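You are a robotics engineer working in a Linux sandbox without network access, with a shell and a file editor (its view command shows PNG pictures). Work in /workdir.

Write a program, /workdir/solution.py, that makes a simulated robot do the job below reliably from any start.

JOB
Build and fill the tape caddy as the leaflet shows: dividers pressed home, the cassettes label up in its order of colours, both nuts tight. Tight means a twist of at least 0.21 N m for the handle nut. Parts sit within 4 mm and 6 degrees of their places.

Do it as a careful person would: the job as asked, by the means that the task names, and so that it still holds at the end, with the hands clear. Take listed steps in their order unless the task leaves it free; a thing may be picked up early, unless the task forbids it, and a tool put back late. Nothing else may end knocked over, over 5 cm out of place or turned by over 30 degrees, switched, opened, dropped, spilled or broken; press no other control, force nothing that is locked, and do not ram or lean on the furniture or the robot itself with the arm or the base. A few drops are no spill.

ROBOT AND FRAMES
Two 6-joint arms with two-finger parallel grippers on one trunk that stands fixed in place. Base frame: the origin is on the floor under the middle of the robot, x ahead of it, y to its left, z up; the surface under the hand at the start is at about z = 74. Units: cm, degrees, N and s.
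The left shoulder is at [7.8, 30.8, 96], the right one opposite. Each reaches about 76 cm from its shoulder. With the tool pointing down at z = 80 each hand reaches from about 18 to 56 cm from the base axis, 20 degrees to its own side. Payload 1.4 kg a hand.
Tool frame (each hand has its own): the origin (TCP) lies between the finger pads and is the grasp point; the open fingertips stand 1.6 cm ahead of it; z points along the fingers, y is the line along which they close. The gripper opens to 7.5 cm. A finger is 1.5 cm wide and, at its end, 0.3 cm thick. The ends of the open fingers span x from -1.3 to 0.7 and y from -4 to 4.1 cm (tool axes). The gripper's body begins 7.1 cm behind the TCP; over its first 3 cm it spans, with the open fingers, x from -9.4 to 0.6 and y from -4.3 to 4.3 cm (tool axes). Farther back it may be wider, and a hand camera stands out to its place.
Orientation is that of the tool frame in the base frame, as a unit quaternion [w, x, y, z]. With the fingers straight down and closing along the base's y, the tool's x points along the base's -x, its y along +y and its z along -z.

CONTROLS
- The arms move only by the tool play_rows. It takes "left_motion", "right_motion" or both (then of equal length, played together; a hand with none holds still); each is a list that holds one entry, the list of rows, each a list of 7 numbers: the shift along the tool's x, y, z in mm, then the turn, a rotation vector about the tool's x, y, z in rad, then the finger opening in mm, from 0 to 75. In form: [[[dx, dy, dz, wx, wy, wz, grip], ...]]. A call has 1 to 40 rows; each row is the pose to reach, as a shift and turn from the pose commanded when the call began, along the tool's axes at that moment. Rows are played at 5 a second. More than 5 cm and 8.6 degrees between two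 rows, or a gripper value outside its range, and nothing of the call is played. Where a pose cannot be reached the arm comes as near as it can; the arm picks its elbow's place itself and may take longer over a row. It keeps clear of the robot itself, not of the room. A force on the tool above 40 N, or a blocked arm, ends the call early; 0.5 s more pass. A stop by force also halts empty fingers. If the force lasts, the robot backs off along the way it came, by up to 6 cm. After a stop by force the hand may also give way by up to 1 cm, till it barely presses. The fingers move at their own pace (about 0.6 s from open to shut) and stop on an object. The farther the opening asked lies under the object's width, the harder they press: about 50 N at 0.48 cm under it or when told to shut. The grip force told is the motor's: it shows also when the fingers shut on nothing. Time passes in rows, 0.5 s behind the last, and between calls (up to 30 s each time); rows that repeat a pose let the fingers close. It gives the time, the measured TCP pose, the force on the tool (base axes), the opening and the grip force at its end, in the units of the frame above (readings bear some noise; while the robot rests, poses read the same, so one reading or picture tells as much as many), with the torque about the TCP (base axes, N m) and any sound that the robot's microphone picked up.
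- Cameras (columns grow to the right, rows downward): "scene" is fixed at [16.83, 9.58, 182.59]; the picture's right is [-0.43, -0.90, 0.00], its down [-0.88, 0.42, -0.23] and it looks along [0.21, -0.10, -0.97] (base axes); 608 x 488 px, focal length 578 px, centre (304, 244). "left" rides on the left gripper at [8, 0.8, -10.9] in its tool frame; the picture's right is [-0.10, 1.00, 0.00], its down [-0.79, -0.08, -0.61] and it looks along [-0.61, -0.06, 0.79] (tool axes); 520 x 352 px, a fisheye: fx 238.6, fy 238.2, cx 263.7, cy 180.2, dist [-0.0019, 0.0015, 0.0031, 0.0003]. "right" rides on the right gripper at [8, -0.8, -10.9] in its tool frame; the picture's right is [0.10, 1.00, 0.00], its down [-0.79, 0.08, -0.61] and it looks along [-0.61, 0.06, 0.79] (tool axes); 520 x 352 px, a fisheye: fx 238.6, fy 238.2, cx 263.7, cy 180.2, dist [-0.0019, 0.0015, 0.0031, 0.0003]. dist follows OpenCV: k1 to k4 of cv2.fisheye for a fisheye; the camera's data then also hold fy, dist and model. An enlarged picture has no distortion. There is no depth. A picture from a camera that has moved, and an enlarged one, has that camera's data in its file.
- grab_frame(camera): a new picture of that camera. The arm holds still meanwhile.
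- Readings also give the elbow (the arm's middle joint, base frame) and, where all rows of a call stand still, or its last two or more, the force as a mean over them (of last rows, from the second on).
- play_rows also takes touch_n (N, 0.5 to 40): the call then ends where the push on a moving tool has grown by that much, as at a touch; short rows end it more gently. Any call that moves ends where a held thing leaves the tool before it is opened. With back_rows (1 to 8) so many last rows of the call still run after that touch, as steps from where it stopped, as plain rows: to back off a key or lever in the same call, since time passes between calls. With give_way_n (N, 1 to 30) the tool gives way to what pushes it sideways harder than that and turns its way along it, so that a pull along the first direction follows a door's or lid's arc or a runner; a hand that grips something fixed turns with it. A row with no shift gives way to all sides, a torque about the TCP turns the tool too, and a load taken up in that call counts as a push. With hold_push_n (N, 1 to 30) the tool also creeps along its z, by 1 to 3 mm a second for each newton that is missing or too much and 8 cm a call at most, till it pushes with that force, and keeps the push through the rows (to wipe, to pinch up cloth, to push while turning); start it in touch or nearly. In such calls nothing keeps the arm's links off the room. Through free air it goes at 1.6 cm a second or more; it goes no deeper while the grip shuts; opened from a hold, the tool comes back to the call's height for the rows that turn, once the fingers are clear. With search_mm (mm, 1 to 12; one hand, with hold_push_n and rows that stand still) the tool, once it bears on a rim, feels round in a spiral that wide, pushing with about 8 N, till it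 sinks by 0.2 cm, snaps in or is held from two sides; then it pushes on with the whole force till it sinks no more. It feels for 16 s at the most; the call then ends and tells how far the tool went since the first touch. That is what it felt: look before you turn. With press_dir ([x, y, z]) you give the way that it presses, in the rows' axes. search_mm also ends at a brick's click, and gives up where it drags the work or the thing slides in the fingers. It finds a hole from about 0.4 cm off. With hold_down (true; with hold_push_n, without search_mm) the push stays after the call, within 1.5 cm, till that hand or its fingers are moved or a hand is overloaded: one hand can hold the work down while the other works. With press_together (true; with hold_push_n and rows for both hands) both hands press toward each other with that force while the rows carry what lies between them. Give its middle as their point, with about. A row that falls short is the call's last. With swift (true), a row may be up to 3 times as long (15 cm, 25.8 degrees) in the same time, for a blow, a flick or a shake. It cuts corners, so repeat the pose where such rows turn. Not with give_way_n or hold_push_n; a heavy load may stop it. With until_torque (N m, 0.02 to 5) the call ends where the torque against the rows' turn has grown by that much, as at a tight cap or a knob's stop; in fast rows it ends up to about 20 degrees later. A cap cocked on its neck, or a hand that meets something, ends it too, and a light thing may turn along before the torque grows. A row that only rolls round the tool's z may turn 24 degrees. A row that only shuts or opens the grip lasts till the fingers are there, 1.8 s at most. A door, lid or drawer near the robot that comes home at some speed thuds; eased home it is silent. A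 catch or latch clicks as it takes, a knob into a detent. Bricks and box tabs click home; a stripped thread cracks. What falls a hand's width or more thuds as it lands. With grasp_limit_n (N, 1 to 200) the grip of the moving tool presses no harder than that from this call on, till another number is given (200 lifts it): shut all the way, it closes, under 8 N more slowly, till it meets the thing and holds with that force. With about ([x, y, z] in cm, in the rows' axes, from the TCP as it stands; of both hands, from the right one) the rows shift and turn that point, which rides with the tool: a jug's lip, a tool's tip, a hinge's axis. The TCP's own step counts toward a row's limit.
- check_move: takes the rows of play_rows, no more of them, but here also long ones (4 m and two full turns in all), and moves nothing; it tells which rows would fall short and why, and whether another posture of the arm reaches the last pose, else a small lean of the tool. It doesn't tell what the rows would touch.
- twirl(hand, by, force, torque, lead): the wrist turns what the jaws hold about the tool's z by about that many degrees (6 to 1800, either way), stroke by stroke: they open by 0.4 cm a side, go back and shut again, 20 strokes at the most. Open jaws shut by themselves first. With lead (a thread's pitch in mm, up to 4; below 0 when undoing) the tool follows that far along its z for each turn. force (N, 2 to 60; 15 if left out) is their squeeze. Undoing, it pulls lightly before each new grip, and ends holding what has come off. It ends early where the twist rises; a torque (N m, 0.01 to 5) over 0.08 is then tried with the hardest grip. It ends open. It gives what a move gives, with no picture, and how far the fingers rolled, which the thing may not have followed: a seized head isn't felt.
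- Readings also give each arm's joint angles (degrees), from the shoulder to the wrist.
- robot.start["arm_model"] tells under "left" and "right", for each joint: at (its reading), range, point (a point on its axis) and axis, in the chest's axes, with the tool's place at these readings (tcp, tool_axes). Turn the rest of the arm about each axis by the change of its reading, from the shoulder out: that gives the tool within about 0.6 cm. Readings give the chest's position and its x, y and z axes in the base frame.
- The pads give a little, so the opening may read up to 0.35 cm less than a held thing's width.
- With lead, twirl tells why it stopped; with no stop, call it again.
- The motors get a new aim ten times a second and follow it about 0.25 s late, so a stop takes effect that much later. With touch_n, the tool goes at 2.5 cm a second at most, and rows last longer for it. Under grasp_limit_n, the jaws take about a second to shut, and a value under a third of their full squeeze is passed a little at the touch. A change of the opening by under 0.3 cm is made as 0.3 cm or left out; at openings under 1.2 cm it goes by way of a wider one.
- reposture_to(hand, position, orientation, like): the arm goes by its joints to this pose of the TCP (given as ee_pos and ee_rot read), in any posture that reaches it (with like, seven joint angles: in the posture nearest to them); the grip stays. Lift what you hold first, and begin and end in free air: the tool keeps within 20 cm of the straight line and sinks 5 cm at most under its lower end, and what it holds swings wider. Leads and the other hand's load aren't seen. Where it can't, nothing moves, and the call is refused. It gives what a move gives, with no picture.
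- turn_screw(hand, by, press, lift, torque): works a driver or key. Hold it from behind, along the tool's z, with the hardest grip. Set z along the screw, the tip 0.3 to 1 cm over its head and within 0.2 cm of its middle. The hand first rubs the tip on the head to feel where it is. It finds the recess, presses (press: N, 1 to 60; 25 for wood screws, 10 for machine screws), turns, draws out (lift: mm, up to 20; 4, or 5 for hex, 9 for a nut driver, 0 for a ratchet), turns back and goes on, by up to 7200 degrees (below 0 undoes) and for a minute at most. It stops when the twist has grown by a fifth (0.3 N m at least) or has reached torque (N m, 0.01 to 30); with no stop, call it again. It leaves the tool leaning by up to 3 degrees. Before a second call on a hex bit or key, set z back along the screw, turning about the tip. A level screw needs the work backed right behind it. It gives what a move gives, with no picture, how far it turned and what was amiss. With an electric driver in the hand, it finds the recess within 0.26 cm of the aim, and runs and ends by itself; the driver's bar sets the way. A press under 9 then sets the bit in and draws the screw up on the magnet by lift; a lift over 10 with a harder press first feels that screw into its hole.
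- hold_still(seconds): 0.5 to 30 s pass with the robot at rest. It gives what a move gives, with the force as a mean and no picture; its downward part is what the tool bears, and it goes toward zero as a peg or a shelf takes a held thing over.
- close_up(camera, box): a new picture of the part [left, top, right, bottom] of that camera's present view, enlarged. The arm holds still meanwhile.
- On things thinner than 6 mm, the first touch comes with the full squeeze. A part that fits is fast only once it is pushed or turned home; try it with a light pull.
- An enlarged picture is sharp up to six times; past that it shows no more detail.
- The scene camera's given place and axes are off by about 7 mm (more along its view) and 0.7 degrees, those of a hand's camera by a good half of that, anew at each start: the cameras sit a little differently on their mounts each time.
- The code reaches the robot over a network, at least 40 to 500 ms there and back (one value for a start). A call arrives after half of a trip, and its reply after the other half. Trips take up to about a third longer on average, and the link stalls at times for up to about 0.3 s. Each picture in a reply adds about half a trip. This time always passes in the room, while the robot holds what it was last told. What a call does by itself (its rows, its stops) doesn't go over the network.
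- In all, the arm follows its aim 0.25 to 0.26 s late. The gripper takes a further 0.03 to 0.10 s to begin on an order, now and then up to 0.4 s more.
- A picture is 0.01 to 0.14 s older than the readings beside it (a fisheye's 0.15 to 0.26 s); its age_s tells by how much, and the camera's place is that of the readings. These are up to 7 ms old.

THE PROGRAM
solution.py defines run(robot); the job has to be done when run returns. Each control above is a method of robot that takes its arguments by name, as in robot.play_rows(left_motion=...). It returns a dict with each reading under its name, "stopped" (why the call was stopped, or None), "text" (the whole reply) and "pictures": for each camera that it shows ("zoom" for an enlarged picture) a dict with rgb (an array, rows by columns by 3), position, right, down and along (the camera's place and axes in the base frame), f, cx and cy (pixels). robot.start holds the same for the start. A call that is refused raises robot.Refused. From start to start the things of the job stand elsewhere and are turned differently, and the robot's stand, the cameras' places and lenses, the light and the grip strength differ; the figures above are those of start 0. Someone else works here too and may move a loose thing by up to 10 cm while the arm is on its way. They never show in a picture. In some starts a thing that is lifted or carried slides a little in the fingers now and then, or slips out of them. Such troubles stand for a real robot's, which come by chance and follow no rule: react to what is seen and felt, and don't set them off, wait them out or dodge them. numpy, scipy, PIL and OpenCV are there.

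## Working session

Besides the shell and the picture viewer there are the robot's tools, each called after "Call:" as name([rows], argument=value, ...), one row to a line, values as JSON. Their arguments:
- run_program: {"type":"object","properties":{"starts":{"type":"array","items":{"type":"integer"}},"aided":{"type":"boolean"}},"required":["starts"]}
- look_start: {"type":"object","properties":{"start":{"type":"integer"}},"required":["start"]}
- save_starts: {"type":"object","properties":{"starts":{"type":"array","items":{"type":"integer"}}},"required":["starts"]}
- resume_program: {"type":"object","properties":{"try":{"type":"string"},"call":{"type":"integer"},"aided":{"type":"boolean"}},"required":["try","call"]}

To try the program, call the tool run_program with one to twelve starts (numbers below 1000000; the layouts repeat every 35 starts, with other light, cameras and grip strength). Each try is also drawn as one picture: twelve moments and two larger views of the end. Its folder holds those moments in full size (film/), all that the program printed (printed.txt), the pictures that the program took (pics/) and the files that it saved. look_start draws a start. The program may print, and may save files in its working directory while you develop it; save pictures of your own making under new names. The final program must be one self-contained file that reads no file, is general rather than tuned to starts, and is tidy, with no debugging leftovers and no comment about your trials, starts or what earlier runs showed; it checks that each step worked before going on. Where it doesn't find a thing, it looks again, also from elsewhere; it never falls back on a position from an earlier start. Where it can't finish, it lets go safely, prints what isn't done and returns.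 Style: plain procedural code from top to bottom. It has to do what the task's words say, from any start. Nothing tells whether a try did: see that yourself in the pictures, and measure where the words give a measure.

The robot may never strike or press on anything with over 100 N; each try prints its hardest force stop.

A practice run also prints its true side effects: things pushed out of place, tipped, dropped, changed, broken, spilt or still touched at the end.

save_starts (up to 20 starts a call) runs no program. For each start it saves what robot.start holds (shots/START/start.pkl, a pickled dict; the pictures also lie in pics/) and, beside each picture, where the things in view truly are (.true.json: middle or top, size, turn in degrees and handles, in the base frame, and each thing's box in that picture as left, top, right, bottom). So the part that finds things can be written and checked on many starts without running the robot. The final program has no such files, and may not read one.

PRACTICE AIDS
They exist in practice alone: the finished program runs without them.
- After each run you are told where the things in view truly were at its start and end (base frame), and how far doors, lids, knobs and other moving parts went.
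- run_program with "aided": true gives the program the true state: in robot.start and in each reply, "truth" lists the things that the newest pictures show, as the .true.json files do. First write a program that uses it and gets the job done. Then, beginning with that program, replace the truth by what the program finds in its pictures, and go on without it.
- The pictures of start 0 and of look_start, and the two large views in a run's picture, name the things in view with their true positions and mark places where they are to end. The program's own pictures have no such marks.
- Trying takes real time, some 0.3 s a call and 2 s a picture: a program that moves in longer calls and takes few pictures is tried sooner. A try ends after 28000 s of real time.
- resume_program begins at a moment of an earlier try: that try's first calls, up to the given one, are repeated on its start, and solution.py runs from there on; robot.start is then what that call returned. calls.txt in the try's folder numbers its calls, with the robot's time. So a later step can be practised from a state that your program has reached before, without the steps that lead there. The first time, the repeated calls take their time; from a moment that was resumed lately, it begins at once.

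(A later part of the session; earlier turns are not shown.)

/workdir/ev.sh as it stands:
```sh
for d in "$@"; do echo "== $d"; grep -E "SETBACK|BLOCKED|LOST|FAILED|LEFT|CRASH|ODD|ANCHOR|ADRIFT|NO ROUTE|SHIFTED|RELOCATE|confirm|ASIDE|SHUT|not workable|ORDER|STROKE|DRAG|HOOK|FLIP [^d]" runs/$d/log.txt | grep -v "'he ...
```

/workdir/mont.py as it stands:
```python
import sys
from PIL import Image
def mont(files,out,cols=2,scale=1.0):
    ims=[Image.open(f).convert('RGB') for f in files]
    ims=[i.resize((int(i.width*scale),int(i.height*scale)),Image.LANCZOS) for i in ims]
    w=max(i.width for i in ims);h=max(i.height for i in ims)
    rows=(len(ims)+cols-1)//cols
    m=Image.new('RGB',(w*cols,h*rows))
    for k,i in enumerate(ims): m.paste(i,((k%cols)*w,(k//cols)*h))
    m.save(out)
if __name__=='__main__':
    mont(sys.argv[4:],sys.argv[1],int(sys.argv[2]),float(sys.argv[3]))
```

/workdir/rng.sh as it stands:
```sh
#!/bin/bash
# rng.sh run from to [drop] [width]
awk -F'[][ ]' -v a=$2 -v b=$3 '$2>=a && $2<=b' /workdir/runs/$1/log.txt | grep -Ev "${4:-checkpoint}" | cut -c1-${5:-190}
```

```bash
cd /workdir && ./ev.sh 055_start{98,104,125,95,177,91,92,93,94,99} | grep -Ev "HOOK|SHUT|STROKE|ORDER ok|DRAG|confirm|ASIDE PLAN" | cut -c1-150 | head -150
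```

```text
== 055_start98
[65 115s 27] LOST handle
[85 155s 36] LOST divider 1
[86 155s 37] LOST handle
[113 211s 51] LOST divider 1
[157 291s 70] SHIFTED base
[157 291s 70] SETBACK pick
[159 291s 72] SHIFTED base
[160 291s 82] RELOCATE base scene 0 0.479 0.405 [ -0.45 -10.03  -0.  ]
[163 315s 93] RELOCATE base scene 1 0.531 0.388 [ 0. -0. -0.]
[166 333s 103] RELOCATE base left 2 0.856 0.64 [-0.07 -0.04  0.11]
[241 453s 119] SHIFTED base
[241 453s 119] SETBACK pick
[243 453s 120] SHIFTED base
[244 453s 131] RELOCATE base scene 0 0.33 0.28 [-0.01 -0.01 -0.  ]
[247 479s 142] RELOCATE base scene 1 0.513 0.312 [-0.   -0.01 -0.  ]
[249 493s 152] RELOCATE base left 2 0.892 0.584 [ 0.01 -0.05 -0.  ]
[279 551s 159] SHIFTED base
[280 551s 169] RELOCATE base scene 0 0.513 0.323 [ 0.02 -0.01  0.  ]
[284 577s 181] RELOCATE base scene 1 0.519 0.342 [ 0.02 -0.01  0.  ]
[286 591s 190] RELOCATE base left 2 0.895 0.547 [0.14 0.08 0.07]
[329 658s 199] SHIFTED base
[329 658s 199] SETBACK pick
[331 658s 200] SHIFTED base
[332 658s 210] RELOCATE base scene 0 0.483 0.385 [0.01 0.01 0.  ]
[335 680s 221] RELOCATE base scene 1 0.499 0.374 [ 0. -0.  0.]
[337 694s 230] RELOCATE base left 2 0.857 0.583 [0.06 0.01 0.  ]
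[365 742s 237] SHIFTED base
[366 742s 247] RELOCATE base scene 0 0.522 0.342 [ 0.   -0.02  0.01]
[370 766s 260] RELOCATE base scene 1 0.525 0.359 [-0.   -0.03  0.01]
[372 781s 270] RELOCATE base left 2 0.901 0.47 [ 0.05 -0.03 -0.01]
[417 851s 277] SHIFTED base
[417 851s 277] SETBACK pick
[419 851s 279] SHIFTED base
[420 851s 290] RELOCATE base scene 0 0.5 0.317 [ 0.27 -0.02 -0.01]
[423 877s 301] RELOCATE base scene 1 0.532 0.314 [-0.01 -0.01  0.  ]
[425 892s 311] RELOCATE base left 2 0.813 0.489 [-0.02 -0.01 -0.02]
[440 924s 317] NO ROUTE right
[461 970s 322] SHIFTED base
[461 970s 322] SETBACK pick
[463 970s 323] SHIFTED base
[464 970s 333] RELOCATE base scene 0 0.416 0.409 [ -0.16 -10.07   0.  ]
[467 994s 345] RELOCATE base scene 1 0.5 0.309 [ 0.01 -0.01  0.  ]
[469 1009s 355] RELOCATE base left 2 0.831 0.436 [ 0.02  0.15 -0.06]
[577 1186s 379] SHIFTED base
[577 1186s 379] SETBACK pick
[579 1186s 380] SHIFTED base
[580 1186s 392] RELOCATE base scene 0 0.436 0.365 [ 0.01  0.   -0.01]
[583 1210s 403] RELOCATE base scene 1 0.483 0.299 [ 0.01 -0.   -0.  ]
[585 1225s 414] RELOCATE base left 2 0.882 0.514 [-0.09 -0.01 -0.  ]
[635 1310s 422] LOST handle
[635 1310s 422] SETBACK pick
[644 1328s 428] SHIFTED base
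[644 1328s 428] SETBACK pick
[646 1328s 429] SHIFTED base
[647 1328s 441] RELOCATE base scene 0 0.435 0.338 [ 0.   -0.01 -0.  ]
[650 1354s 454] RELOCATE base scene 1 0.509 0.295 [-0.   -0.01 -0.  ]
[652 1370s 464] RELOCATE base left 2 0.785 0.602 [ 0.04 -0.03 -0.04]
[731 1496s 477] SHIFTED base
[731 1496s 477] LOST handle
[731 1496s 477] SETBACK pick
[733 1496s 478] SHIFTED base
[734 1496s 490] RELOCATE base scene 0 0.133 0.127 [-0.01 -8.47 -0.02]
[739 1527s 502] RELOCATE base scene 1 0.497 0.331 [-0.01 -0.    0.  ]
[741 1542s 512] RELOCATE base left 2 0.789 0.519 [0.05 0.02 0.  ]
[801 1636s 522] SHIFTED base
[801 1636s 522] SETBACK pick
[803 1636s 523] SHIFTED base
[804 1636s 535] RELOCATE base scene 0 0.427 0.317 [-0.01 -0.02  0.02]
[808 1665s 548] RELOCATE base scene 1 0.489 0.329 [-0.   -0.01  0.01]
[811 1684s 559] RELOCATE base left 2 0.873 0.513 [-0.02  0.03  0.  ]
[813 1702s 560] LOST handle
[813 1702s 560] SETBACK pick
[839 1750s 567] SHIFTED base
[840 1750s 567] SETBACK fit
[841 1750s 579] RELOCATE base scene 0 0.492 0.315 [ 0.03 -0.    0.01]
[844 1774s 591] RELOCATE base scene 1 0.483 0.338 [ 0.03 -0.    0.  ]
[846 1790s 602] RELOCATE base left 2 0.775 0.525 [-0.04 -0.07  0.04]
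[859 1819s 605] SHIFTED base
[861 1822s 605] SETBACK fit
[862 1822s 617] RELOCATE base scene 0 0.492 0.326 [-0.01 -0.02  0.01]
[865 1845s 629] RELOCATE base scene 1 0.48 0.318 [-0.01 -0.02  0.01]
[867 1861s 640] RELOCATE base left 2 0.845 0.565 [-0.05 -0.01 -0.01]
[880 1890s 643] SHIFTED base
[882 1892s 643] SETBACK fit
[883 1892s 654] RELOCATE base scene 0 0.505 0.315 [-0.01 -0.02  0.01]
[887 1916s 667] RELOCATE base scene 1 0.486 0.332 [-0.01 -0.02  0.01]
[889 1934s 677] RELOCATE base left 2 0.791 0.629 [-0.06  0.03  0.  ]
[902 1965s 680] SHIFTED base
[904 1968s 680] SETBACK fit
[905 1968s 691] RELOCATE base scene 0 0.494 0.338 [-0.01 -0.02  0.01]
[908 1988s 703] RELOCATE base scene 1 0.319 0.295 [ -1.83 -13.02   0.  ]
[910 2004s 713] RELOCATE base left 2 0.752 0.531 [ 0.   -0.03 -0.02]
[923 2030s 716] SHIFTED base
[925 2033s 716] SETBACK fit
[926 2033s 727] RELOCATE base scene 0 0.486 0.341 [-0.01 -0.02  0.01]
[929 2054s 739] RELOCATE base scene 1 0.464 0.316 [-0.   -0.02  0.01]
[931 2069s 749] RELOCATE base left 2 0.813 0.636 [-0.01 -0.06  0.03]
[944 2097s 752] SHIFTED base
[946 2100s 752] SETBACK fit
[947 2100s 763] RELOCATE base scene 0 0.502 0.344 [ 0.   -0.02  0.  ]
[950 2121s 776] RELOCATE base scene 1 0.183 0.167 [ -0.36 -10.45   0.  ]
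[952 2137s 786] RELOCATE base left 2 0.792 0.621 [-0.08 -0.11 -0.  ]
[977 2183s 790] BLOCKED upright 2 13.3
[1019 2242s 795] SHIFTED base
[1019 2242s 795] SETBACK pick
[1021 2242s 796] SHIFTED base
[1022 2242s 808] RELOCATE base scene 0 0.343 0.331 [-0.01 -0.01  0.  ]
[1025 2267s 821] RELOCATE base scene 1 0.488 0.345 [-0.01 -0.02  0.  ]
[1027 2283s 831] RELOCATE base left 2 0.849 0.512 [-0.09 -0.08  0.03]
[1106 2398s 843] SHIFTED base
[1107 2398s 843] SETBACK fit
[1108 2398s 858] RELOCATE base scene 0 0.335 0.275 [-0.   -0.02 -0.  ]
[1110 2420s 874] RELOCATE base scene 1 0.469 0.294 [-0.01 -0.02  0.01]
[1113 2445s 888] RELOCATE base right 3 0.796 0.54 [ 0.01  0.1  -0.  ]
[1143 2489s 892] BLOCKED red 0.95
[1187 2555s 900] SHIFTED base
[1188 2555s 900] SETBACK fit
[1189 2555s 915] RELOCATE base scene 0 0.308 0.272 [-0.   -0.    0.01]
[1191 2577s 931] RELOCATE base scene 1 0.453 0.3 [ 0.   -0.01  0.  ]
[1196 2611s 947] RELOCATE base right 3 0.846 0.462 [-0.02  0.12  0.01]
[1239 2680s 955] SHIFTED base
[1240 2680s 971] RELOCATE base scene 0 0.403 0.354 [-0.01 -0.01  0.  ]
[1243 2708s 987] RELOCATE base scene 1 0.417 0.289 [-0.01 -0.02  0.  ]
[1245 2728s 1001] RELOCATE base left 2 0.806 0.424 [0.14 0.   0.08]
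[1307 2816s 1009] SHIFTED base
[1308 2816s 1025] RELOCATE base scene 0 0.234 0.188 [ 3.75 -8.73  0.01]
[1311 2846s 1041] RELOCATE base scene 1 0.404 0.227 [-0.03 -0.01  0.02]
[1313 2865s 1057] RELOCATE base left 2 0.81 0.43 [-0.09 -0.06  0.02]
[1394 2980s 1069] BLOCKED orange 3.88
[1419 3009s 1073] SHIFTED base
[1421 3013s 1074] SETBACK fit
[1422 3013s 1092] RELOCATE base scene 0 0.288 0.287 [ 3.9  -8.37  0.  ]
[1425 3041s 1109] RELOCATE base scene 1 0.672 0.366 [-0.01 -0.03 -0.01]
[1444 3082s 1113] BLOCKED orange 3.92
[1450 3083s 1115] SHIFTED base
[1452 3087s 1115] SETBACK fit
[1453 3087s 1133] RELOCATE base scene 0 0.183 0.165 [ 6.22 -4.61 -0.  ]
[1456 3117s 1151] RELOCATE base scene 1 0.693 0.327 [-0.   -0.06 -0.01]
[1469 3145s 1154] BLOCKED orange 3.81
[1495 3169s 1158] SHIFTED base
[1497 3173s 1158] SETBACK fit
[1498 3173s 1175] RELOCATE base scene 0 0.527 0.423 [-0.03 -0.03 -0.01]
[1500 3198s 1193] RELOCATE base scene 1 0.68 0.352 [ 0.02 -0.03 -0.  ]
[1543 3260s 1201] SHIFTED base
[1544 3260s 1220] RELOCATE base scene 0 0.582 0.475 [-0.01  0.    0.01]
[1547 3295s 1239] RELOCATE base scene 1 0.459 0.316 [-0.02 -0.01  0.02]
[1549 3319s 1257] RELOCATE base left 2 0.808 0.651 [-0.1  -0.05 -0.01]
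[1617 3416s 1266] SHIFTED base
[1618 3416s 1286] RELOCATE base scene 0 0.611 0.513 [-0.21 -6.68  0.01]
```

```bash
cd /workdir && grep "track scene base" runs/055_start98/log.txt | awk '{print $1,$8,$9}' | head -60 | tr '\n' ';'; ./rng.sh 055_start98 0 66 checkpoint 160 | grep -E "base|leaflet|handle"; ls runs/055_start98/o01[56]*; python mont.py v/m.jpg 3 1 runs/055_start98/o0{157,163,166}.jpg
```

```text
[65 0.0588 153;[66 0.0898 167;[73 0.0331 151;[86 0.303 221;[104 0.352 219;[114 0.38 242;[120 0.497 302;[124 0.145 69;[140 0.824 188;[153 0.675 240;[156 0.357 213;[157 0.366 238;[158 0.362 213;[159 0.374 238;[168 0.572 299;[181 0.574 296;[193 0.569 304;[197 0.549 308;[198 0.564 349;[210 0.894 179;[219 0.903 154;[220 0.863 219;[236 0.886 158;[240 0.304 204;[241 0.316 231;[242 0.338 204;[243 0.328 232;[251 0.259 185;[264 0.523 298;[278 0.503 308;[279 0.494 354;[289 0.559 272;[301 0.662 231;[309 0.639 269;[310 0.567 321;[325 0.585 258;[328 0.493 136;[329 0.534 161;[330 0.493 136;[331 0.509 161;[339 0.48 125;[351 0.577 274;[364 0.535 288;[365 0.539 334;[374 0.547 287;[386 0.734 199;[394 0.735 223;[395 0.708 288;[411 0.738 206;[416 0.493 67;[417 0.5 78;[418 0.478 67;[419 0.5 76;[427 0.275 120;[444 0.568 264;[456 0.563 268;[460 0.454 130;[461 0.474 154;[462 0.462 130;[463 0.474 154;[3 8s 1] guesses leaflet [(35.8, 0.35, [86.4, -9.3, 87.2], 0.03)]
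[4 8s 1] guesses leaflet [(36.9, 0.36, [86.4, -9.3, 87.2], 0.03)]
[4 8s 1] marks leaflet [0.56]
[4 8s 2] guesses base [(212.4, 0.56, [51.2, -6.0, 74.0], 0.03), (212.3, 0.56, [51.1, -6.0, 74.0], 0.03)]
[5 8s 2] guesses base [(208.2, 0.55, [51.5, -5.8, 74.0], 0.03)]
[5 8s 2] marks base [0.29 0.5 ]
[5 8s 3] guesses handle [(50.9, 0.72, [38.7, -10.8, 74.8], 0.03), (40.0, 0.71, [38.1, -11.2, 75.3], 0.03), (33.8, 0.46, [36.5, -20.4, 74.8], 0.03), (28.2, 0.48,
[6 8s 3] guesses handle [(55.4, 0.78, [38.3, -11.0, 74.8], 0.03), (43.3, 0.77, [37.9, -11.1, 75.3], 0.03)]
[6 8s 3] marks handle [0.74 0.29]
[20 8s 11] guesses base [(211.2, 0.55, [50.1, -6.5, 74.0], 0.03), (174.0, 0.45, [50.0, -11.6, 74.0], 0.03)]
[21 8s 12] guesses base [(208.9, 0.55, [50.3, -6.3, 74.0], 0.03)]
[21 8s 12] marks base [0.5  0.31]
[22 8s 12] guesses base [(208.4, 0.54, [50.3, -6.7, 74.0], 0.03)]
[22 8s 12] marks base [0.32 0.53]
[24 30s 13] guesses base [(298.2, 0.73, [48.4, -6.1, 74.0], 0.03), (272.6, 0.69, [48.5, -0.1, 74.0], 0.03)]
[25 30s 13] guesses base [(322.6, 0.79, [48.1, -4.6, 74.0], 0.03)]
[25 30s 13] marks base [0.68 0.95]
[60 101s 23] track scene leaflet share 0.951 164 surprise 2.56 [-0.07 -0.04  0.07 -0.01 -0.03  0.07] 
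[60 101s 23] colours leaflet ['green', 'red', 'blue', 'yellow', 'purple', 'orange', 'black'] [0.29 0.41 0.37 0.91 0.16 0.98 0.14] [4.14 3.65 2.8  2.27 3.17 2.74
[65 115s 26] track scene handle share 0.25 28 surprise 0.643 [ 0.03 -0.   -0.01  0.    0.   -0.07] 
[65 115s 27] track scene base share 0.0588 153 surprise 0.557 [ 0.47 -0.07 -0.02 -0.   -0.02 -0.04] 
[65 115s 27] LOST handle
[66 115s 28] track scene base share 0.0898 167 surprise 0.338 [-0.01  0.2   0.02  0.01  0.    0.19] 
runs/055_start98/o0152.jpg
runs/055_start98/o0153.jpg
runs/055_start98/o0156.jpg
runs/055_start98/o0157.jpg
runs/055_start98/o0158.jpg
runs/055_start98/o0159.jpg
runs/055_start98/o0166.jpg
runs/055_start98/o0168.jpg
runs/055_start98/o0169.jpgTraceback (most recent call last):
  File "/workdir/mont.py", line 12, in <module>
    mont(sys.argv[4:],sys.argv[1],int(sys.argv[2]),float(sys.argv[3]))
    ~~~~^^^^^^^^^^^^^^^^^^^^^^^^^^^^^^^^^^^^^^^^^^^^^^^^^^^^^^^^^^^^^^
  File "/workdir/mont.py", line 4, in mont
    ims=[Image.open(f).convert('RGB') for f in files]
         ~~~~~~~~~~^^^
    fp = builtins.open(filename, "rb")
FileNotFoundError: [Errno 2] No such file or directory: 'runs/055_start98/o0163.jpg'
```

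```bash
cd /workdir && ./ev.sh 055_start{104,125,95,177,91,92,93,94,99} | grep -Ev "HOOK|SHUT|STROKE|ORDER ok|DRAG|confirm|ASIDE PLAN" | cut -c1-120 | head -170
```

```text
== 055_start104
[92 168s 42] RELOCATE base scene 0 0.858 0.702 [-0.66  0.03 -0.02]
[106 204s 60] RELOCATE base scene 0 0.872 0.671 [-0.79 -0.28 -0.02]
[153 299s 84] RELOCATE base scene 0 0.846 0.581 [-0.82 -0.08 -0.01]
[196 387s 108] RELOCATE base scene 0 0.849 0.573 [-1.   -0.06  0.  ]
[237 469s 130] RELOCATE base scene 0 0.839 0.591 [-0.61  0.28  0.01]
[535 970s 166] BLOCKED divider 4 1.08
== 055_start125
[94 181s 43] RELOCATE base scene 0 0.96 0.416 [-0.55  0.18 -0.02]
[140 279s 70] RELOCATE base scene 0 0.987 0.459 [-0.29  0.25 -0.01]
[177 362s 80] BLOCKED divider 1 1.15
[696 1186s 138] SETBACK pick
[718 1220s 144] SHIFTED rack
[719 1220s 144] SETBACK fit
[720 1220s 155] RELOCATE rack scene 0 0.517 0.441 [ 1.13 -0.3   0.08]
[722 1236s 167] RELOCATE rack scene 1 0.521 0.394 [ 1.14 -0.3   0.09]
[724 1251s 176] RELOCATE rack left 2 0.564 0.472 [ 1.24 -0.34  0.36]
[727 1270s 185] RELOCATE rack left 4 0.638 0.589 [ 1.1  -0.28  0.23]
[730 1282s 186] SHIFTED rack
[731 1282s 186] SETBACK fit
[732 1282s 196] RELOCATE rack scene 0 0.698 0.623 [-1.57  0.35  0.01]
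[735 1302s 206] RELOCATE rack scene 1 0.517 0.372 [ 0.2  -0.06  0.1 ]
[737 1315s 215] RELOCATE rack left 2 0.608 0.536 [ 0.17 -0.11  0.29]
[740 1330s 223] RELOCATE rack left 4 0.699 0.632 [ 0.33 -0.1   0.18]
[788 1405s 231] SHIFTED rack
[788 1405s 231] SETBACK pick
[790 1405s 242] RELOCATE rack scene 0 0.609 0.523 [ 0.14  0.02 -0.01]
[793 1430s 251] RELOCATE rack scene 1 0.661 0.396 [0.02 0.01 0.04]
[854 1530s 259] BLOCKED red 3.92
[903 1599s 266] LOST handle
[903 1599s 266] SETBACK pick
[975 1712s 281] LOST nut 1
[999 1766s 293] LOST nut 1
[1001 1766s 294] SHIFTED rack
[1002 1766s 302] RELOCATE rack scene 0 0.577 0.448 [ 0.05  0.01 -0.02]
[1005 1786s 309] RELOCATE rack scene 1 0.635 0.4 [ 0.03  0.01 -0.02]
[1024 1839s 322] SHIFTED rack
[1026 1839s 323] SHIFTED rack
[1027 1839s 330] RELOCATE rack scene 0 0.576 0.44 [-0.03 -0.04 -0.  ]
[1030 1857s 337] RELOCATE rack scene 1 0.639 0.4 [ 0.02 -0.01 -0.02]
[1033 1872s 340] SHIFTED rack
[1035 1872s 340] SHIFTED rack
[1036 1872s 347] RELOCATE rack scene 0 0.521 0.43 [-0.   -0.03  0.  ]
[1039 1889s 354] RELOCATE rack scene 1 0.627 0.41 [ 0.01 -0.02 -0.02]
[1042 1904s 358] SHIFTED rack
[1044 1904s 358] SHIFTED rack
[1045 1904s 365] RELOCATE rack scene 0 0.579 0.468 [ 0.03 -0.02 -0.  ]
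[1048 1922s 373] RELOCATE rack scene 1 0.623 0.403 [ 0.01 -0.01 -0.02]
[1051 1938s 378] SHIFTED rack
[1053 1938s 378] SHIFTED rack
[1054 1938s 385] RELOCATE rack scene 0 0.553 0.5 [ 0.03 -0.02  0.  ]
[1057 1956s 393] RELOCATE rack scene 1 0.63 0.41 [ 0.01 -0.01 -0.03]
[1060 1973s 398] SHIFTED rack
[1062 1973s 399] SHIFTED rack
[1063 1973s 405] RELOCATE rack scene 0 0.567 0.343 [ 0.04 -0.02 -0.01]
[1066 1991s 413] RELOCATE rack scene 1 0.63 0.407 [ 0.02 -0.01 -0.03]
[1069 2008s 416] SHIFTED rack
[1071 2008s 417] SHIFTED rack
[1072 2008s 424] RELOCATE rack scene 0 0.576 0.444 [ 0.03  0.01 -0.04]
[1075 2026s 431] RELOCATE rack scene 1 0.623 0.42 [ 0.01 -0.01 -0.03]
[1078 2043s 436] SHIFTED rack
[1080 2043s 437] SHIFTED rack
[1081 2043s 444] RELOCATE rack scene 0 0.577 0.446 [ 0.06 -0.02 -0.03]
[1084 2062s 451] RELOCATE rack scene 1 0.627 0.41 [ 0.01 -0.01 -0.03]
[1088 2074s 453] SHIFTED rack
[1088 2074s 453] SETBACK pick
[1090 2074s 454] SHIFTED rack
[1091 2074s 461] RELOCATE rack scene 0 0.656 0.494 [-1.8   0.49 -0.02]
[1094 2087s 462] SETBACK pick
[1143 2146s 466] BLOCKED yellow 0.79
[1164 2170s 468] ASIDE [ 0.16 -0.25]
[1164 2170s 468] BLOCKED yellow 0.328
[1173 2181s 468] BLOCKED yellow 0.836
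[1185 2195s 468] BLOCKED yellow 0.314
[1224 2259s 474] LOST nut 1
[1255 2323s 487] LOST nut 1
[1276 2370s 495] LOST nut 1
[1313 2446s 509] LOST nut 1
[1570 2818s 543] LOST nut 1
[1571 2818s 543] SETBACK fit
[1860 3338s 559] play_rows ODD {'stopped': 'stopped in row 21 (left hand): the held thing left the tool', 'heard': 'thud
[1864 3348s 559] NO ROUTE left
[1864 3348s 559] LOST nut 1
== 055_start95
[117 185s 48] RELOCATE base scene 0 0.977 0.554 [-0.91  0.26 -0.  ]
[167 287s 68] not workable
[199 351s 89] RELOCATE base scene 0 0.886 0.663 [-0.94  0.14 -0.01]
[243 425s 113] RELOCATE base scene 0 0.902 0.633 [-0.71  0.38  0.  ]
[385 634s 133] BLOCKED divider 1 1.09
[929 1345s 184] ASIDE [-0.03 -0.3 ]
[929 1345s 184] BLOCKED red 0.864
[1115 1557s 202] ASIDE [-0.06 -0.32]
[1115 1557s 202] BLOCKED purple 0.747
[1175 1632s 209] BLOCKED orange 3.82
[1206 1663s 211] ASIDE [ 0.08 -0.3 ]
[1206 1663s 211] BLOCKED orange 0.795
== 055_start177
[68 117s 33] RELOCATE base scene 0 0.932 0.679 [-0.5  -0.21 -0.01]
[110 200s 61] RELOCATE base scene 0 0.919 0.69 [-0.68  0.07 -0.02]
[156 283s 86] RELOCATE base scene 0 0.5 0.417 [-0.47 -0.19  0.  ]
[159 307s 98] RELOCATE base scene 1 0.949 0.601 [-0.49 -0.15 -0.02]
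[210 406s 126] RELOCATE base scene 0 0.91 0.462 [-0.55  0.27 -0.02]
[226 447s 142] RELOCATE base scene 0 0.971 0.406 [-0.03  0.18 -0.01]
[256 500s 150] LOST handle
[276 539s 168] RELOCATE base scene 0 0.65 0.467 [ 0.11  0.13 -0.01]
[323 624s 194] RELOCATE base scene 0 0.903 0.69 [-0.77  0.16  0.  ]
[325 624s 195] SHIFTED rack
[326 624s 205] RELOCATE rack scene 0 0.912 0.65 [-0.34  0.01  0.02]
[329 651s 208] not workable
[335 660s 212] not workable
[348 678s 215] LOST divider 4
[366 713s 222] LOST divider 4
[384 751s 228] LOST divider 4
[407 789s 235] LOST divider 4
[429 828s 241] LOST divider 4
[447 863s 248] LOST divider 4
[486 934s 259] LOST handle
[486 934s 259] SETBACK pick
[564 1052s 272] LOST handle
[564 1052s 272] SETBACK pick
[640 1169s 287] LOST handle
[640 1169s 287] SETBACK pick
[718 1288s 303] LOST handle
[718 1288s 303] SETBACK pick
[757 1338s 310] BLOCKED divider 1 1.04
[816 1421s 318] LOST handle
[816 1421s 318] SETBACK pick
[860 1477s 328] BLOCKED divider 6 1.07
[881 1498s 329] BLOCKED divider 6 1.08
[897 1515s 330] BLOCKED divider 6 1.03
[909 1528s 330] BLOCKED divider 6 1.14
[930 1548s 331] BLOCKED divider 6 1.08
[943 1562s 331] BLOCKED divider 6 1.12
[970 1594s 333] LOST handle
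[970 1594s 333] SETBACK pick
[1011 1668s 342] LOST handle
[1011 1668s 342] SETBACK pick
[1159 1864s 357] BLOCKED upright 2 13.5
[1204 1928s 360] LOST handle
[1204 1928s 360] SETBACK pick
[1259 1990s 366] BLOCKED green 0.255
[1302 2048s 371] LOST handle
[1303 2048s 371] SETBACK fit
[1336 2087s 377] BLOCKED red 0.412
[1377 2141s 382] LOST handle
[1378 2141s 382] SETBACK fit
[1398 2165s 386] BLOCKED blue 3.89
[1447 2224s 392] LOST handle
[1448 2224s 392] SETBACK fit
[1529 2320s 401] BLOCKED purple 3.87
[1590 2402s 407] LOST handle
[1591 2402s 407] SETBACK fit
[1612 2424s 412] BLOCKED orange 3.98
[1670 2496s 417] LOST handle
[1671 2496s 417] SETBACK fit
[2016 3015s 444] ANCHOR right [0.99 0.67 0.23] [-1.7 -0.6 -1. ]
== 055_start91
[418 772s 67] BLOCKED divider 4 1.16
[441 807s 69] BLOCKED divider 4 1.06
[453 825s 69] BLOCKED divider 4 1.02
[466 844s 69] BLOCKED divider 4 1.07
[790 1417s 104] ASIDE [0.05 0.28]
[790 1417s 104] BLOCKED green 0.874
[898 1590s 116] BLOCKED blue 3.96
[1265 2185s 151] BLOCKED nut 2 0.52
[1446 2562s 157] play_rows ODD {'stopped': 'stopped in row 19 (left hand): the held thing left the tool'}
[1452 2576s 157] play_rows ODD {'left hand out of reach, approached as far as the arm can': 'row 1 (row 1: joint 6 at it
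[1528 2704s 163] BLOCKED nut 1 0.558
== 055_start92
[538 834s 91] play_rows ODD {'stopped': 'stopped in row 6 (right hand): the held thing left the tool'}
```

```bash
cd /workdir && python mont.py v/m.jpg 3 1 runs/055_start98/o0{065,157,168}.jpg runs/055_start125/o{0718,0727,1033}.jpg; ./ev.sh 055_start{92,93,94,99} | grep -Ev "HOOK|SHUT|STROKE|ORDER ok|DRAG|confirm|ASIDE PLAN" | cut -c1-120 | head -70; ./rng.sh 055_start125 676 732 "checkpoint|track scene (bottle|upright|divider|nut|handle|base)|track left (base|divider|upright)" 130; ./rng.sh 055_start125 1024 1046 "checkpoint|track scene (bottle|upright|divider|nut|handle|base)|track left (base|divider|upright)" 130
```

```text
== 055_start92
[538 834s 91] play_rows ODD {'stopped': 'stopped in row 6 (right hand): the held thing left the tool'}
[541 840s 91] NO ROUTE right
[541 840s 91] LOST upright 2
[541 840s 91] SETBACK fit
[767 1169s 114] BLOCKED red 3.86
[970 1424s 136] BLOCKED purple 3.94
[998 1452s 138] BLOCKED purple 0.835
[1405 2064s 165] play_rows ODD {'stopped': 'stopped in row 7 (left hand): the held thing left the tool'}
[1409 2073s 166] NO ROUTE left
[1409 2073s 166] LOST nut 1
[1409 2073s 166] SETBACK fit
[1415 2082s 170] FAILED nut 1
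[1415 2082s 170] LOST nut 1
== 055_start93
[78 165s 24] LOST divider 1
[100 220s 29] LOST divider 1
[120 264s 36] LOST divider 1
[141 312s 43] LOST divider 1
[159 348s 49] LOST divider 1
[177 386s 56] LOST divider 1
[357 693s 87] play_rows ODD {'stopped': 'stopped in row 4 (right hand): the held thing left the tool'}
[359 696s 87] NO ROUTE right
[359 696s 87] LOST divider 3
[442 844s 100] BLOCKED divider 3 1.16
[1168 1994s 173] BLOCKED purple 3.89
== 055_start94
[96 155s 29] not workable
[96 155s 29] SETBACK fit
[124 202s 35] play_rows ODD {'stopped': 'stopped in row 4 (left hand): the held thing left the tool'}
[126 204s 35] NO ROUTE left
[126 204s 35] LOST divider 2
[126 204s 35] SETBACK fit
[877 1248s 124] BLOCKED yellow 3.82
[893 1266s 125] BLOCKED yellow 3.85
== 055_start99
[828 1132s 105] BLOCKED blue 0.711
[885 1211s 112] BLOCKED yellow 3.91
[1445 2002s 156] play_rows ODD {'left hand out of reach, approached as far as the arm can': "row 1 (row 1: the arm can't
[676 1149s 135] sink -0.0943 [-0.2  0.7 -0.4] [-0.65  0.08 68.62 -0.09  0.2  -0.02]
[677 1151s 135] sink -0.095 [-1.  -0.2  0.4] [-0.07 -0.42 55.66 -0.09  0.2  -0.02]
[678 1153s 135] sink -0.0247 [ 0.1  0.7 -0.6] [-0.29  0.27 43.3   0.27  0.21  0.08]
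[679 1155s 135] sink -0.0985 [ 0.   1.3 -0.4] [-0.57  0.26 29.73  0.06  0.25 -0.17]
[680 1157s 135] sink 0.0378 [ 0.  -0.9 -0.6] [ 0.84 -0.21 18.12  0.05  0.19 -0.02]
[681 1159s 135] sink 0.0387 [ 0.1 -0.3 -0.4] [ 0.44 -0.17 15.    0.05  0.08  0.03]
[682 1160s 135] sink -0.122 [ 0.2  0.5 -1.1] [-0.26  0.29 10.36  0.14 -0.08 -0.03]
[683 1161s 135] sink -0.0627 [-0.4 -0.5 -0.7] [-0.11 -0.27  8.01 -0.02 -0.12 -0.13]
[684 1163s 135] sink 0.0183 [-0.6 -0.7  1.5] [-0.04 -0.48  5.81 -0.02 -0.12 -0.13]
[685 1164s 135] sink -0.0704 [-1.3  0.8 -0.1] [ 0.66 -0.47  1.94 -0.01  0.04 -0.06]
[686 1166s 135] sink 0.0504 [-1.4 -0.7  5.3] [ 0.31  0.07  0.15 -0.12 -0.06 -0.02]
[689 1171s 135] FITTED upright 2 0 [ 0.05  0.04  0.38 -0.03 -0.01 -0.01]
[691 1177s 135] track right base share 0.987 77 surprise 11.9 [ 0.2   0.33  0.    0.32 -0.1   0.06] 
[692 1177s 135] inspected upright 2 right [0.9  0.19 0.94 0.09] 140 [ 0.01 -0.02  0.09 -0.   -0.03  0.05]
[692 1177s 135] track right upright 2 share 0.936 140 surprise 0.244 [ 0.01 -0.01  0.02 -0.02 -0.15  0.27] 
[692 1177s 135] DONE upright 2
[693 1177s 136] track scene rack share 0.949 39 surprise 0.175 [ 0.   -0.   -0.01 -0.    0.03  0.04] 
[693 1177s 136] COST 2.81
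[693 1177s 136] PLAN green 0 [('right', 1.7, [56.0, -17.6, 79.5])]
[695 1186s 137] track scene rack share 0.731 26 surprise 0.294 [-0.01  0.01 -0.01  0.04  0.03  0.01] 
[696 1186s 137] track right green share 0.851 74 surprise 73.5 [ 0.74  1.91  0.21 -0.18 -1.11  1.05] WIDE
[696 1186s 137] track right base share 0.87 161 surprise 102 [0.94 1.22 0.   0.08 0.2  1.23] WIDE
[696 1186s 137] track right rack share 0.841 478 surprise 122 [ 0.54  1.85  0.14  0.05 -0.75  1.31] WIDE
[696 1186s 138] track right handle share 0.821 28 surprise 4.27e+03 [-1.12 -1.4   0.05 -0.18  0.16  9.98] WIDE
[696 1186s 138] track right divider 1 share 0.778 18 surprise 0.595 [ 0.   -0.01 -0.01 -0.03  0.03 -0.05] 
[696 1186s 138] track right divider 2 share 0.895 19 surprise 0.0869 [-0.    0.    0.   -0.    0.01 -0.02] 
[696 1186s 138] track right divider 4 share 0.85 20 surprise 0.142 [-0.   -0.01 -0.01  0.04  0.03 -0.08] 
[696 1186s 138] track right nut 1 share 0.333 15 surprise 6.16 [-0.13  0.43  0.04  0.02 -0.08  0.17] 
[696 1186s 138] track right upright 2 share 0.809 47 surprise 0.792 [ 0.02 -0.   -0.03  0.07  0.06 -0.01] 
[696 1186s 138] track right blue share 0.975 80 surprise 0.264 [ 0.    0.02  0.   -0.05 -0.33  0.14] 
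[696 1186s 138] track right orange share 0.973 75 surprise 0.393 [-0.04  0.01 -0.    0.    0.46  0.04] 
[696 1186s 138] track right yellow share 0.981 52 surprise 1.03 [ 0.   -0.01  0.    0.   -0.95  0.25] 
[696 1186s 138] track right black share 0.909 55 surprise 1.94 [-0.02  0.    0.02  0.06 -0.68 -0.74] 
[696 1186s 138] track right red share 0.94 50 surprise 1.57 [ 0.02 -0.02  0.01  0.02 -0.97 -0.46] 
[696 1186s 138] track right purple share 1 44 surprise 0.62 [ 0.02 -0.01  0.01  0.04 -0.53 -0.29] 
[696 1186s 138] SETBACK pick
[697 1186s 139] track scene rack share 0.665 188 surprise 143 [-0.41 -1.82  0.01  0.03  0.06 -1.64] WIDE
[697 1186s 139] COST 2.96
[697 1186s 139] PLAN green 0 [('right', 1.7, [55.9, -17.6, 79.5])]
[699 1191s 139] track scene rack share 0.84 25 surprise 0.82 [-0.02  0.01 -0.01  0.02  0.03 -0.07] 
[700 1191s 140] track right green share 0.829 76 surprise 1.79 [-0.1  -0.07  0.01 -0.01  0.27  0.21] 
[700 1191s 140] track right base share 0.904 166 surprise 161 [ 0.86  1.14 -0.09  0.07 -0.04  1.26] WIDE
[700 1191s 140] track right rack share 0.798 484 surprise 175 [ 0.45  1.84 -0.   -0.02 -0.2   1.47] WIDE
[700 1191s 140] track right handle share 0.812 16 surprise 2.18e+03 [-0.75 -1.15  0.06 -0.2   0.18  8.28] WIDE
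[700 1191s 140] track right divider 1 share 0.556 18 surprise 0.121 [-0.   -0.    0.02  0.02  0.05  0.01] 
[700 1191s 140] track right divider 2 share 0.0714 14 surprise 0.241 [-0.    0.02 -0.   -0.   -0.01 -0.  ] 
[700 1191s 140] track right divider 4 share 0.45 20 surprise 5.57 [ 0.    0.13 -0.02 -0.04 -0.06  0.08] 
[700 1191s 140] track right upright 2 share 0.386 44 surprise 14.8 [-0.11 -0.16 -0.17  0.11 -0.2  -0.25] 
[700 1191s 140] track right blue share 0.859 78 surprise 304 [ 0.45  1.74 -0.05  0.06  0.01  1.54] WIDE
[700 1191s 140] track right orange share 0.949 78 surprise 258 [ 0.41  1.7  -0.01 -0.06 -0.09  1.32] WIDE
[700 1191s 141] track right yellow share 0.882 68 surprise 234 [ 0.45  1.76 -0.01  0.   -0.26  1.43] WIDE
[700 1191s 141] track right black share 0.783 60 surprise 231 [ 0.45  1.77 -0.02  0.   -0.33  0.89] WIDE
[700 1191s 141] track right red share 0.683 41 surprise 7.04 [ 0.08  0.04  0.06  0.04  0.1  -0.05] 
[700 1191s 141] track right purple share 0.744 43 surprise 3.75 [ 0.02 -0.13  0.04  0.03 -0.1  -0.08] 
[702 1191s 142] track scene rack share 0.588 34 surprise 1.18 [-0.02 -0.   -0.02  0.01  0.03 -0.04] 
[704 1198s 142] track right green share 0.549 51 surprise 2.85 [-0.1   0.    0.09 -0.04  0.19  0.31] 
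[704 1198s 142] track right rack share 0.739 353 surprise 95.1 [-0.05 -0.78  0.03 -0.06 -0.33 -0.7 ] WIDE
[704 1198s 142] track right blue share 1 16 surprise 0.265 [ 0.   -0.01 -0.01  0.02 -0.02 -0.01] 
[704 1198s 142] track right orange share 0.766 107 surprise 2.61 [ 0.02  0.01  0.02 -0.19 -0.28 -0.01] 
[704 1198s 142] track right yellow share 0.832 125 surprise 4.34 [-0.08  0.08  0.03 -0.13  0.49 -0.04] 
[704 1198s 142] track right black share 0.925 40 surprise 0.276 [-0.02  0.01  0.    0.07  0.16  0.06] 
[706 1201s 142] settled 2 0.12 [-0.4 -0.8  0.9]
[711 1207s 143] track right green share 0.71 62 surprise 1.41 [ 0.09  0.01 -0.01 -0.01 -0.09 -0.04] 
[712 1209s 143] settled 1 0.109 [ 0.6  1.9 -0.3]
[713 1211s 143] gripped green 1.68 1.7
[715 1214s 143] track right green share 1 30 surprise 10.8 [-0.02 -0.25  0.2  -0.15  0.17  0.  ] 
[717 1220s 144] track scene rack share 0.484 31 surprise 16.1 [0.05 0.3  0.01 0.01 0.01 0.05] 
[718 1220s 144] track scene rack share 0.244 45 surprise 3.65 [-0.01  0.13  0.01  0.01  0.01 -0.06] 
[718 1220s 144] SHIFTED rack
[719 1220s 144] track right green share 1 30 surprise 1.96 [ 0.01 -0.07 -0.02  0.23  0.07 -0.02] 
[719 1220s 144] SETBACK fit
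[720 1220s 155] RELOCATE rack scene 0 0.517 0.441 [ 1.13 -0.3   0.08]
[722 1236s 167] RELOCATE rack scene 1 0.521 0.394 [ 1.14 -0.3   0.09]
[724 1251s 176] RELOCATE rack left 2 0.564 0.472 [ 1.24 -0.34  0.36]
[727 1270s 185] RELOCATE rack left 4 0.638 0.589 [ 1.1  -0.28  0.23]
[727 1270s 186] COST 1.01
[727 1270s 186] PLAN green 0 [('right', 1.7, [56.0, -17.6, 79.4])]
[729 1282s 186] track scene rack share 0.703 91 surprise 277 [ 0.23  1.68 -0.   -0.01  0.05  1.43] WIDE
[730 1282s 186] track scene rack share 0.634 131 surprise 266 [ 0.26  1.62  0.02 -0.04 -0.07  1.78] WIDE
[730 1282s 186] SHIFTED rack
[731 1282s 186] track right green share 1 30 surprise 0.624 [ 0.01  0.01  0.03 -0.27  0.02 -0.04] 
[731 1282s 186] SETBACK fit
[732 1282s 196] RELOCATE rack scene 0 0.698 0.623 [-1.57  0.35  0.01]
[1024 1839s 322] track scene rack share 0.1 40 surprise 0.0818 [-0.01 -0.   -0.   -0.    0.    0.02] 
[1024 1839s 322] SHIFTED rack
[1025 1839s 322] track scene rack share 0.0345 29 surprise 0.0457 [ 0.01  0.    0.    0.   -0.   -0.  ] 
[1026 1839s 323] track scene rack share 0.1 40 surprise 0.21 [-0.    0.01 -0.    0.   -0.    0.08] 
[1026 1839s 323] SHIFTED rack
[1027 1839s 330] RELOCATE rack scene 0 0.576 0.44 [-0.03 -0.04 -0.  ]
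[1030 1857s 337] RELOCATE rack scene 1 0.639 0.4 [ 0.02 -0.01 -0.02]
[1030 1857s 337] SHUT IN nut 1
[1030 1857s 339] HOOK nut 1 [-4.97  1.14  0.  ] ('left', [[0.18, -0.88, 0.45, 68.49], [-0.98, -0.2, -0.0, 15.67], [0.09, -0.44, -0
[1032 1872s 340] track scene rack share 0.138 29 surprise 0.00971 [-0.  0. -0.  0.  0.  0.] 
[1033 1872s 340] track scene rack share 0.122 41 surprise 1.11 [-0.03  0.   -0.01 -0.    0.01  0.09] 
[1033 1872s 340] SHIFTED rack
[1034 1872s 340] track scene rack share 0.0667 30 surprise 0.0495 [ 0.01  0.01  0.    0.   -0.    0.02] 
[1035 1872s 340] track scene rack share 0.0976 41 surprise 3.01 [-0.04  0.02 -0.01  0.    0.02  0.22] 
[1035 1872s 340] SHIFTED rack
[1036 1872s 347] RELOCATE rack scene 0 0.521 0.43 [-0.   -0.03  0.  ]
[1039 1889s 354] RELOCATE rack scene 1 0.627 0.41 [ 0.01 -0.02 -0.02]
[1039 1889s 355] SHUT IN nut 1
[1039 1889s 357] HOOK nut 1 [-4.97  1.14  0.  ] ('left', [[0.09, -0.89, 0.45, 68.54], [-1.0, -0.09, 0.02, 15.65], [0.02, -0.45, -0
[1041 1904s 357] track scene rack share 0.0345 29 surprise 0.00813 [-0.  0. -0.  0.  0.  0.] 
[1042 1904s 358] track scene rack share 0.143 42 surprise 1.68 [-0.03  0.01 -0.01  0.01  0.02  0.14] 
[1042 1904s 358] SHIFTED rack
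[1043 1904s 358] track scene rack share 0.1 30 surprise 0.0321 [-0.   -0.01 -0.   -0.   -0.   -0.01] 
[1044 1904s 358] track scene rack share 0.143 42 surprise 1.65 [-0.03  0.01 -0.01  0.    0.02  0.16] 
[1044 1904s 358] SHIFTED rack
[1045 1904s 365] RELOCATE rack scene 0 0.579 0.468 [ 0.03 -0.02 -0.  ]
```

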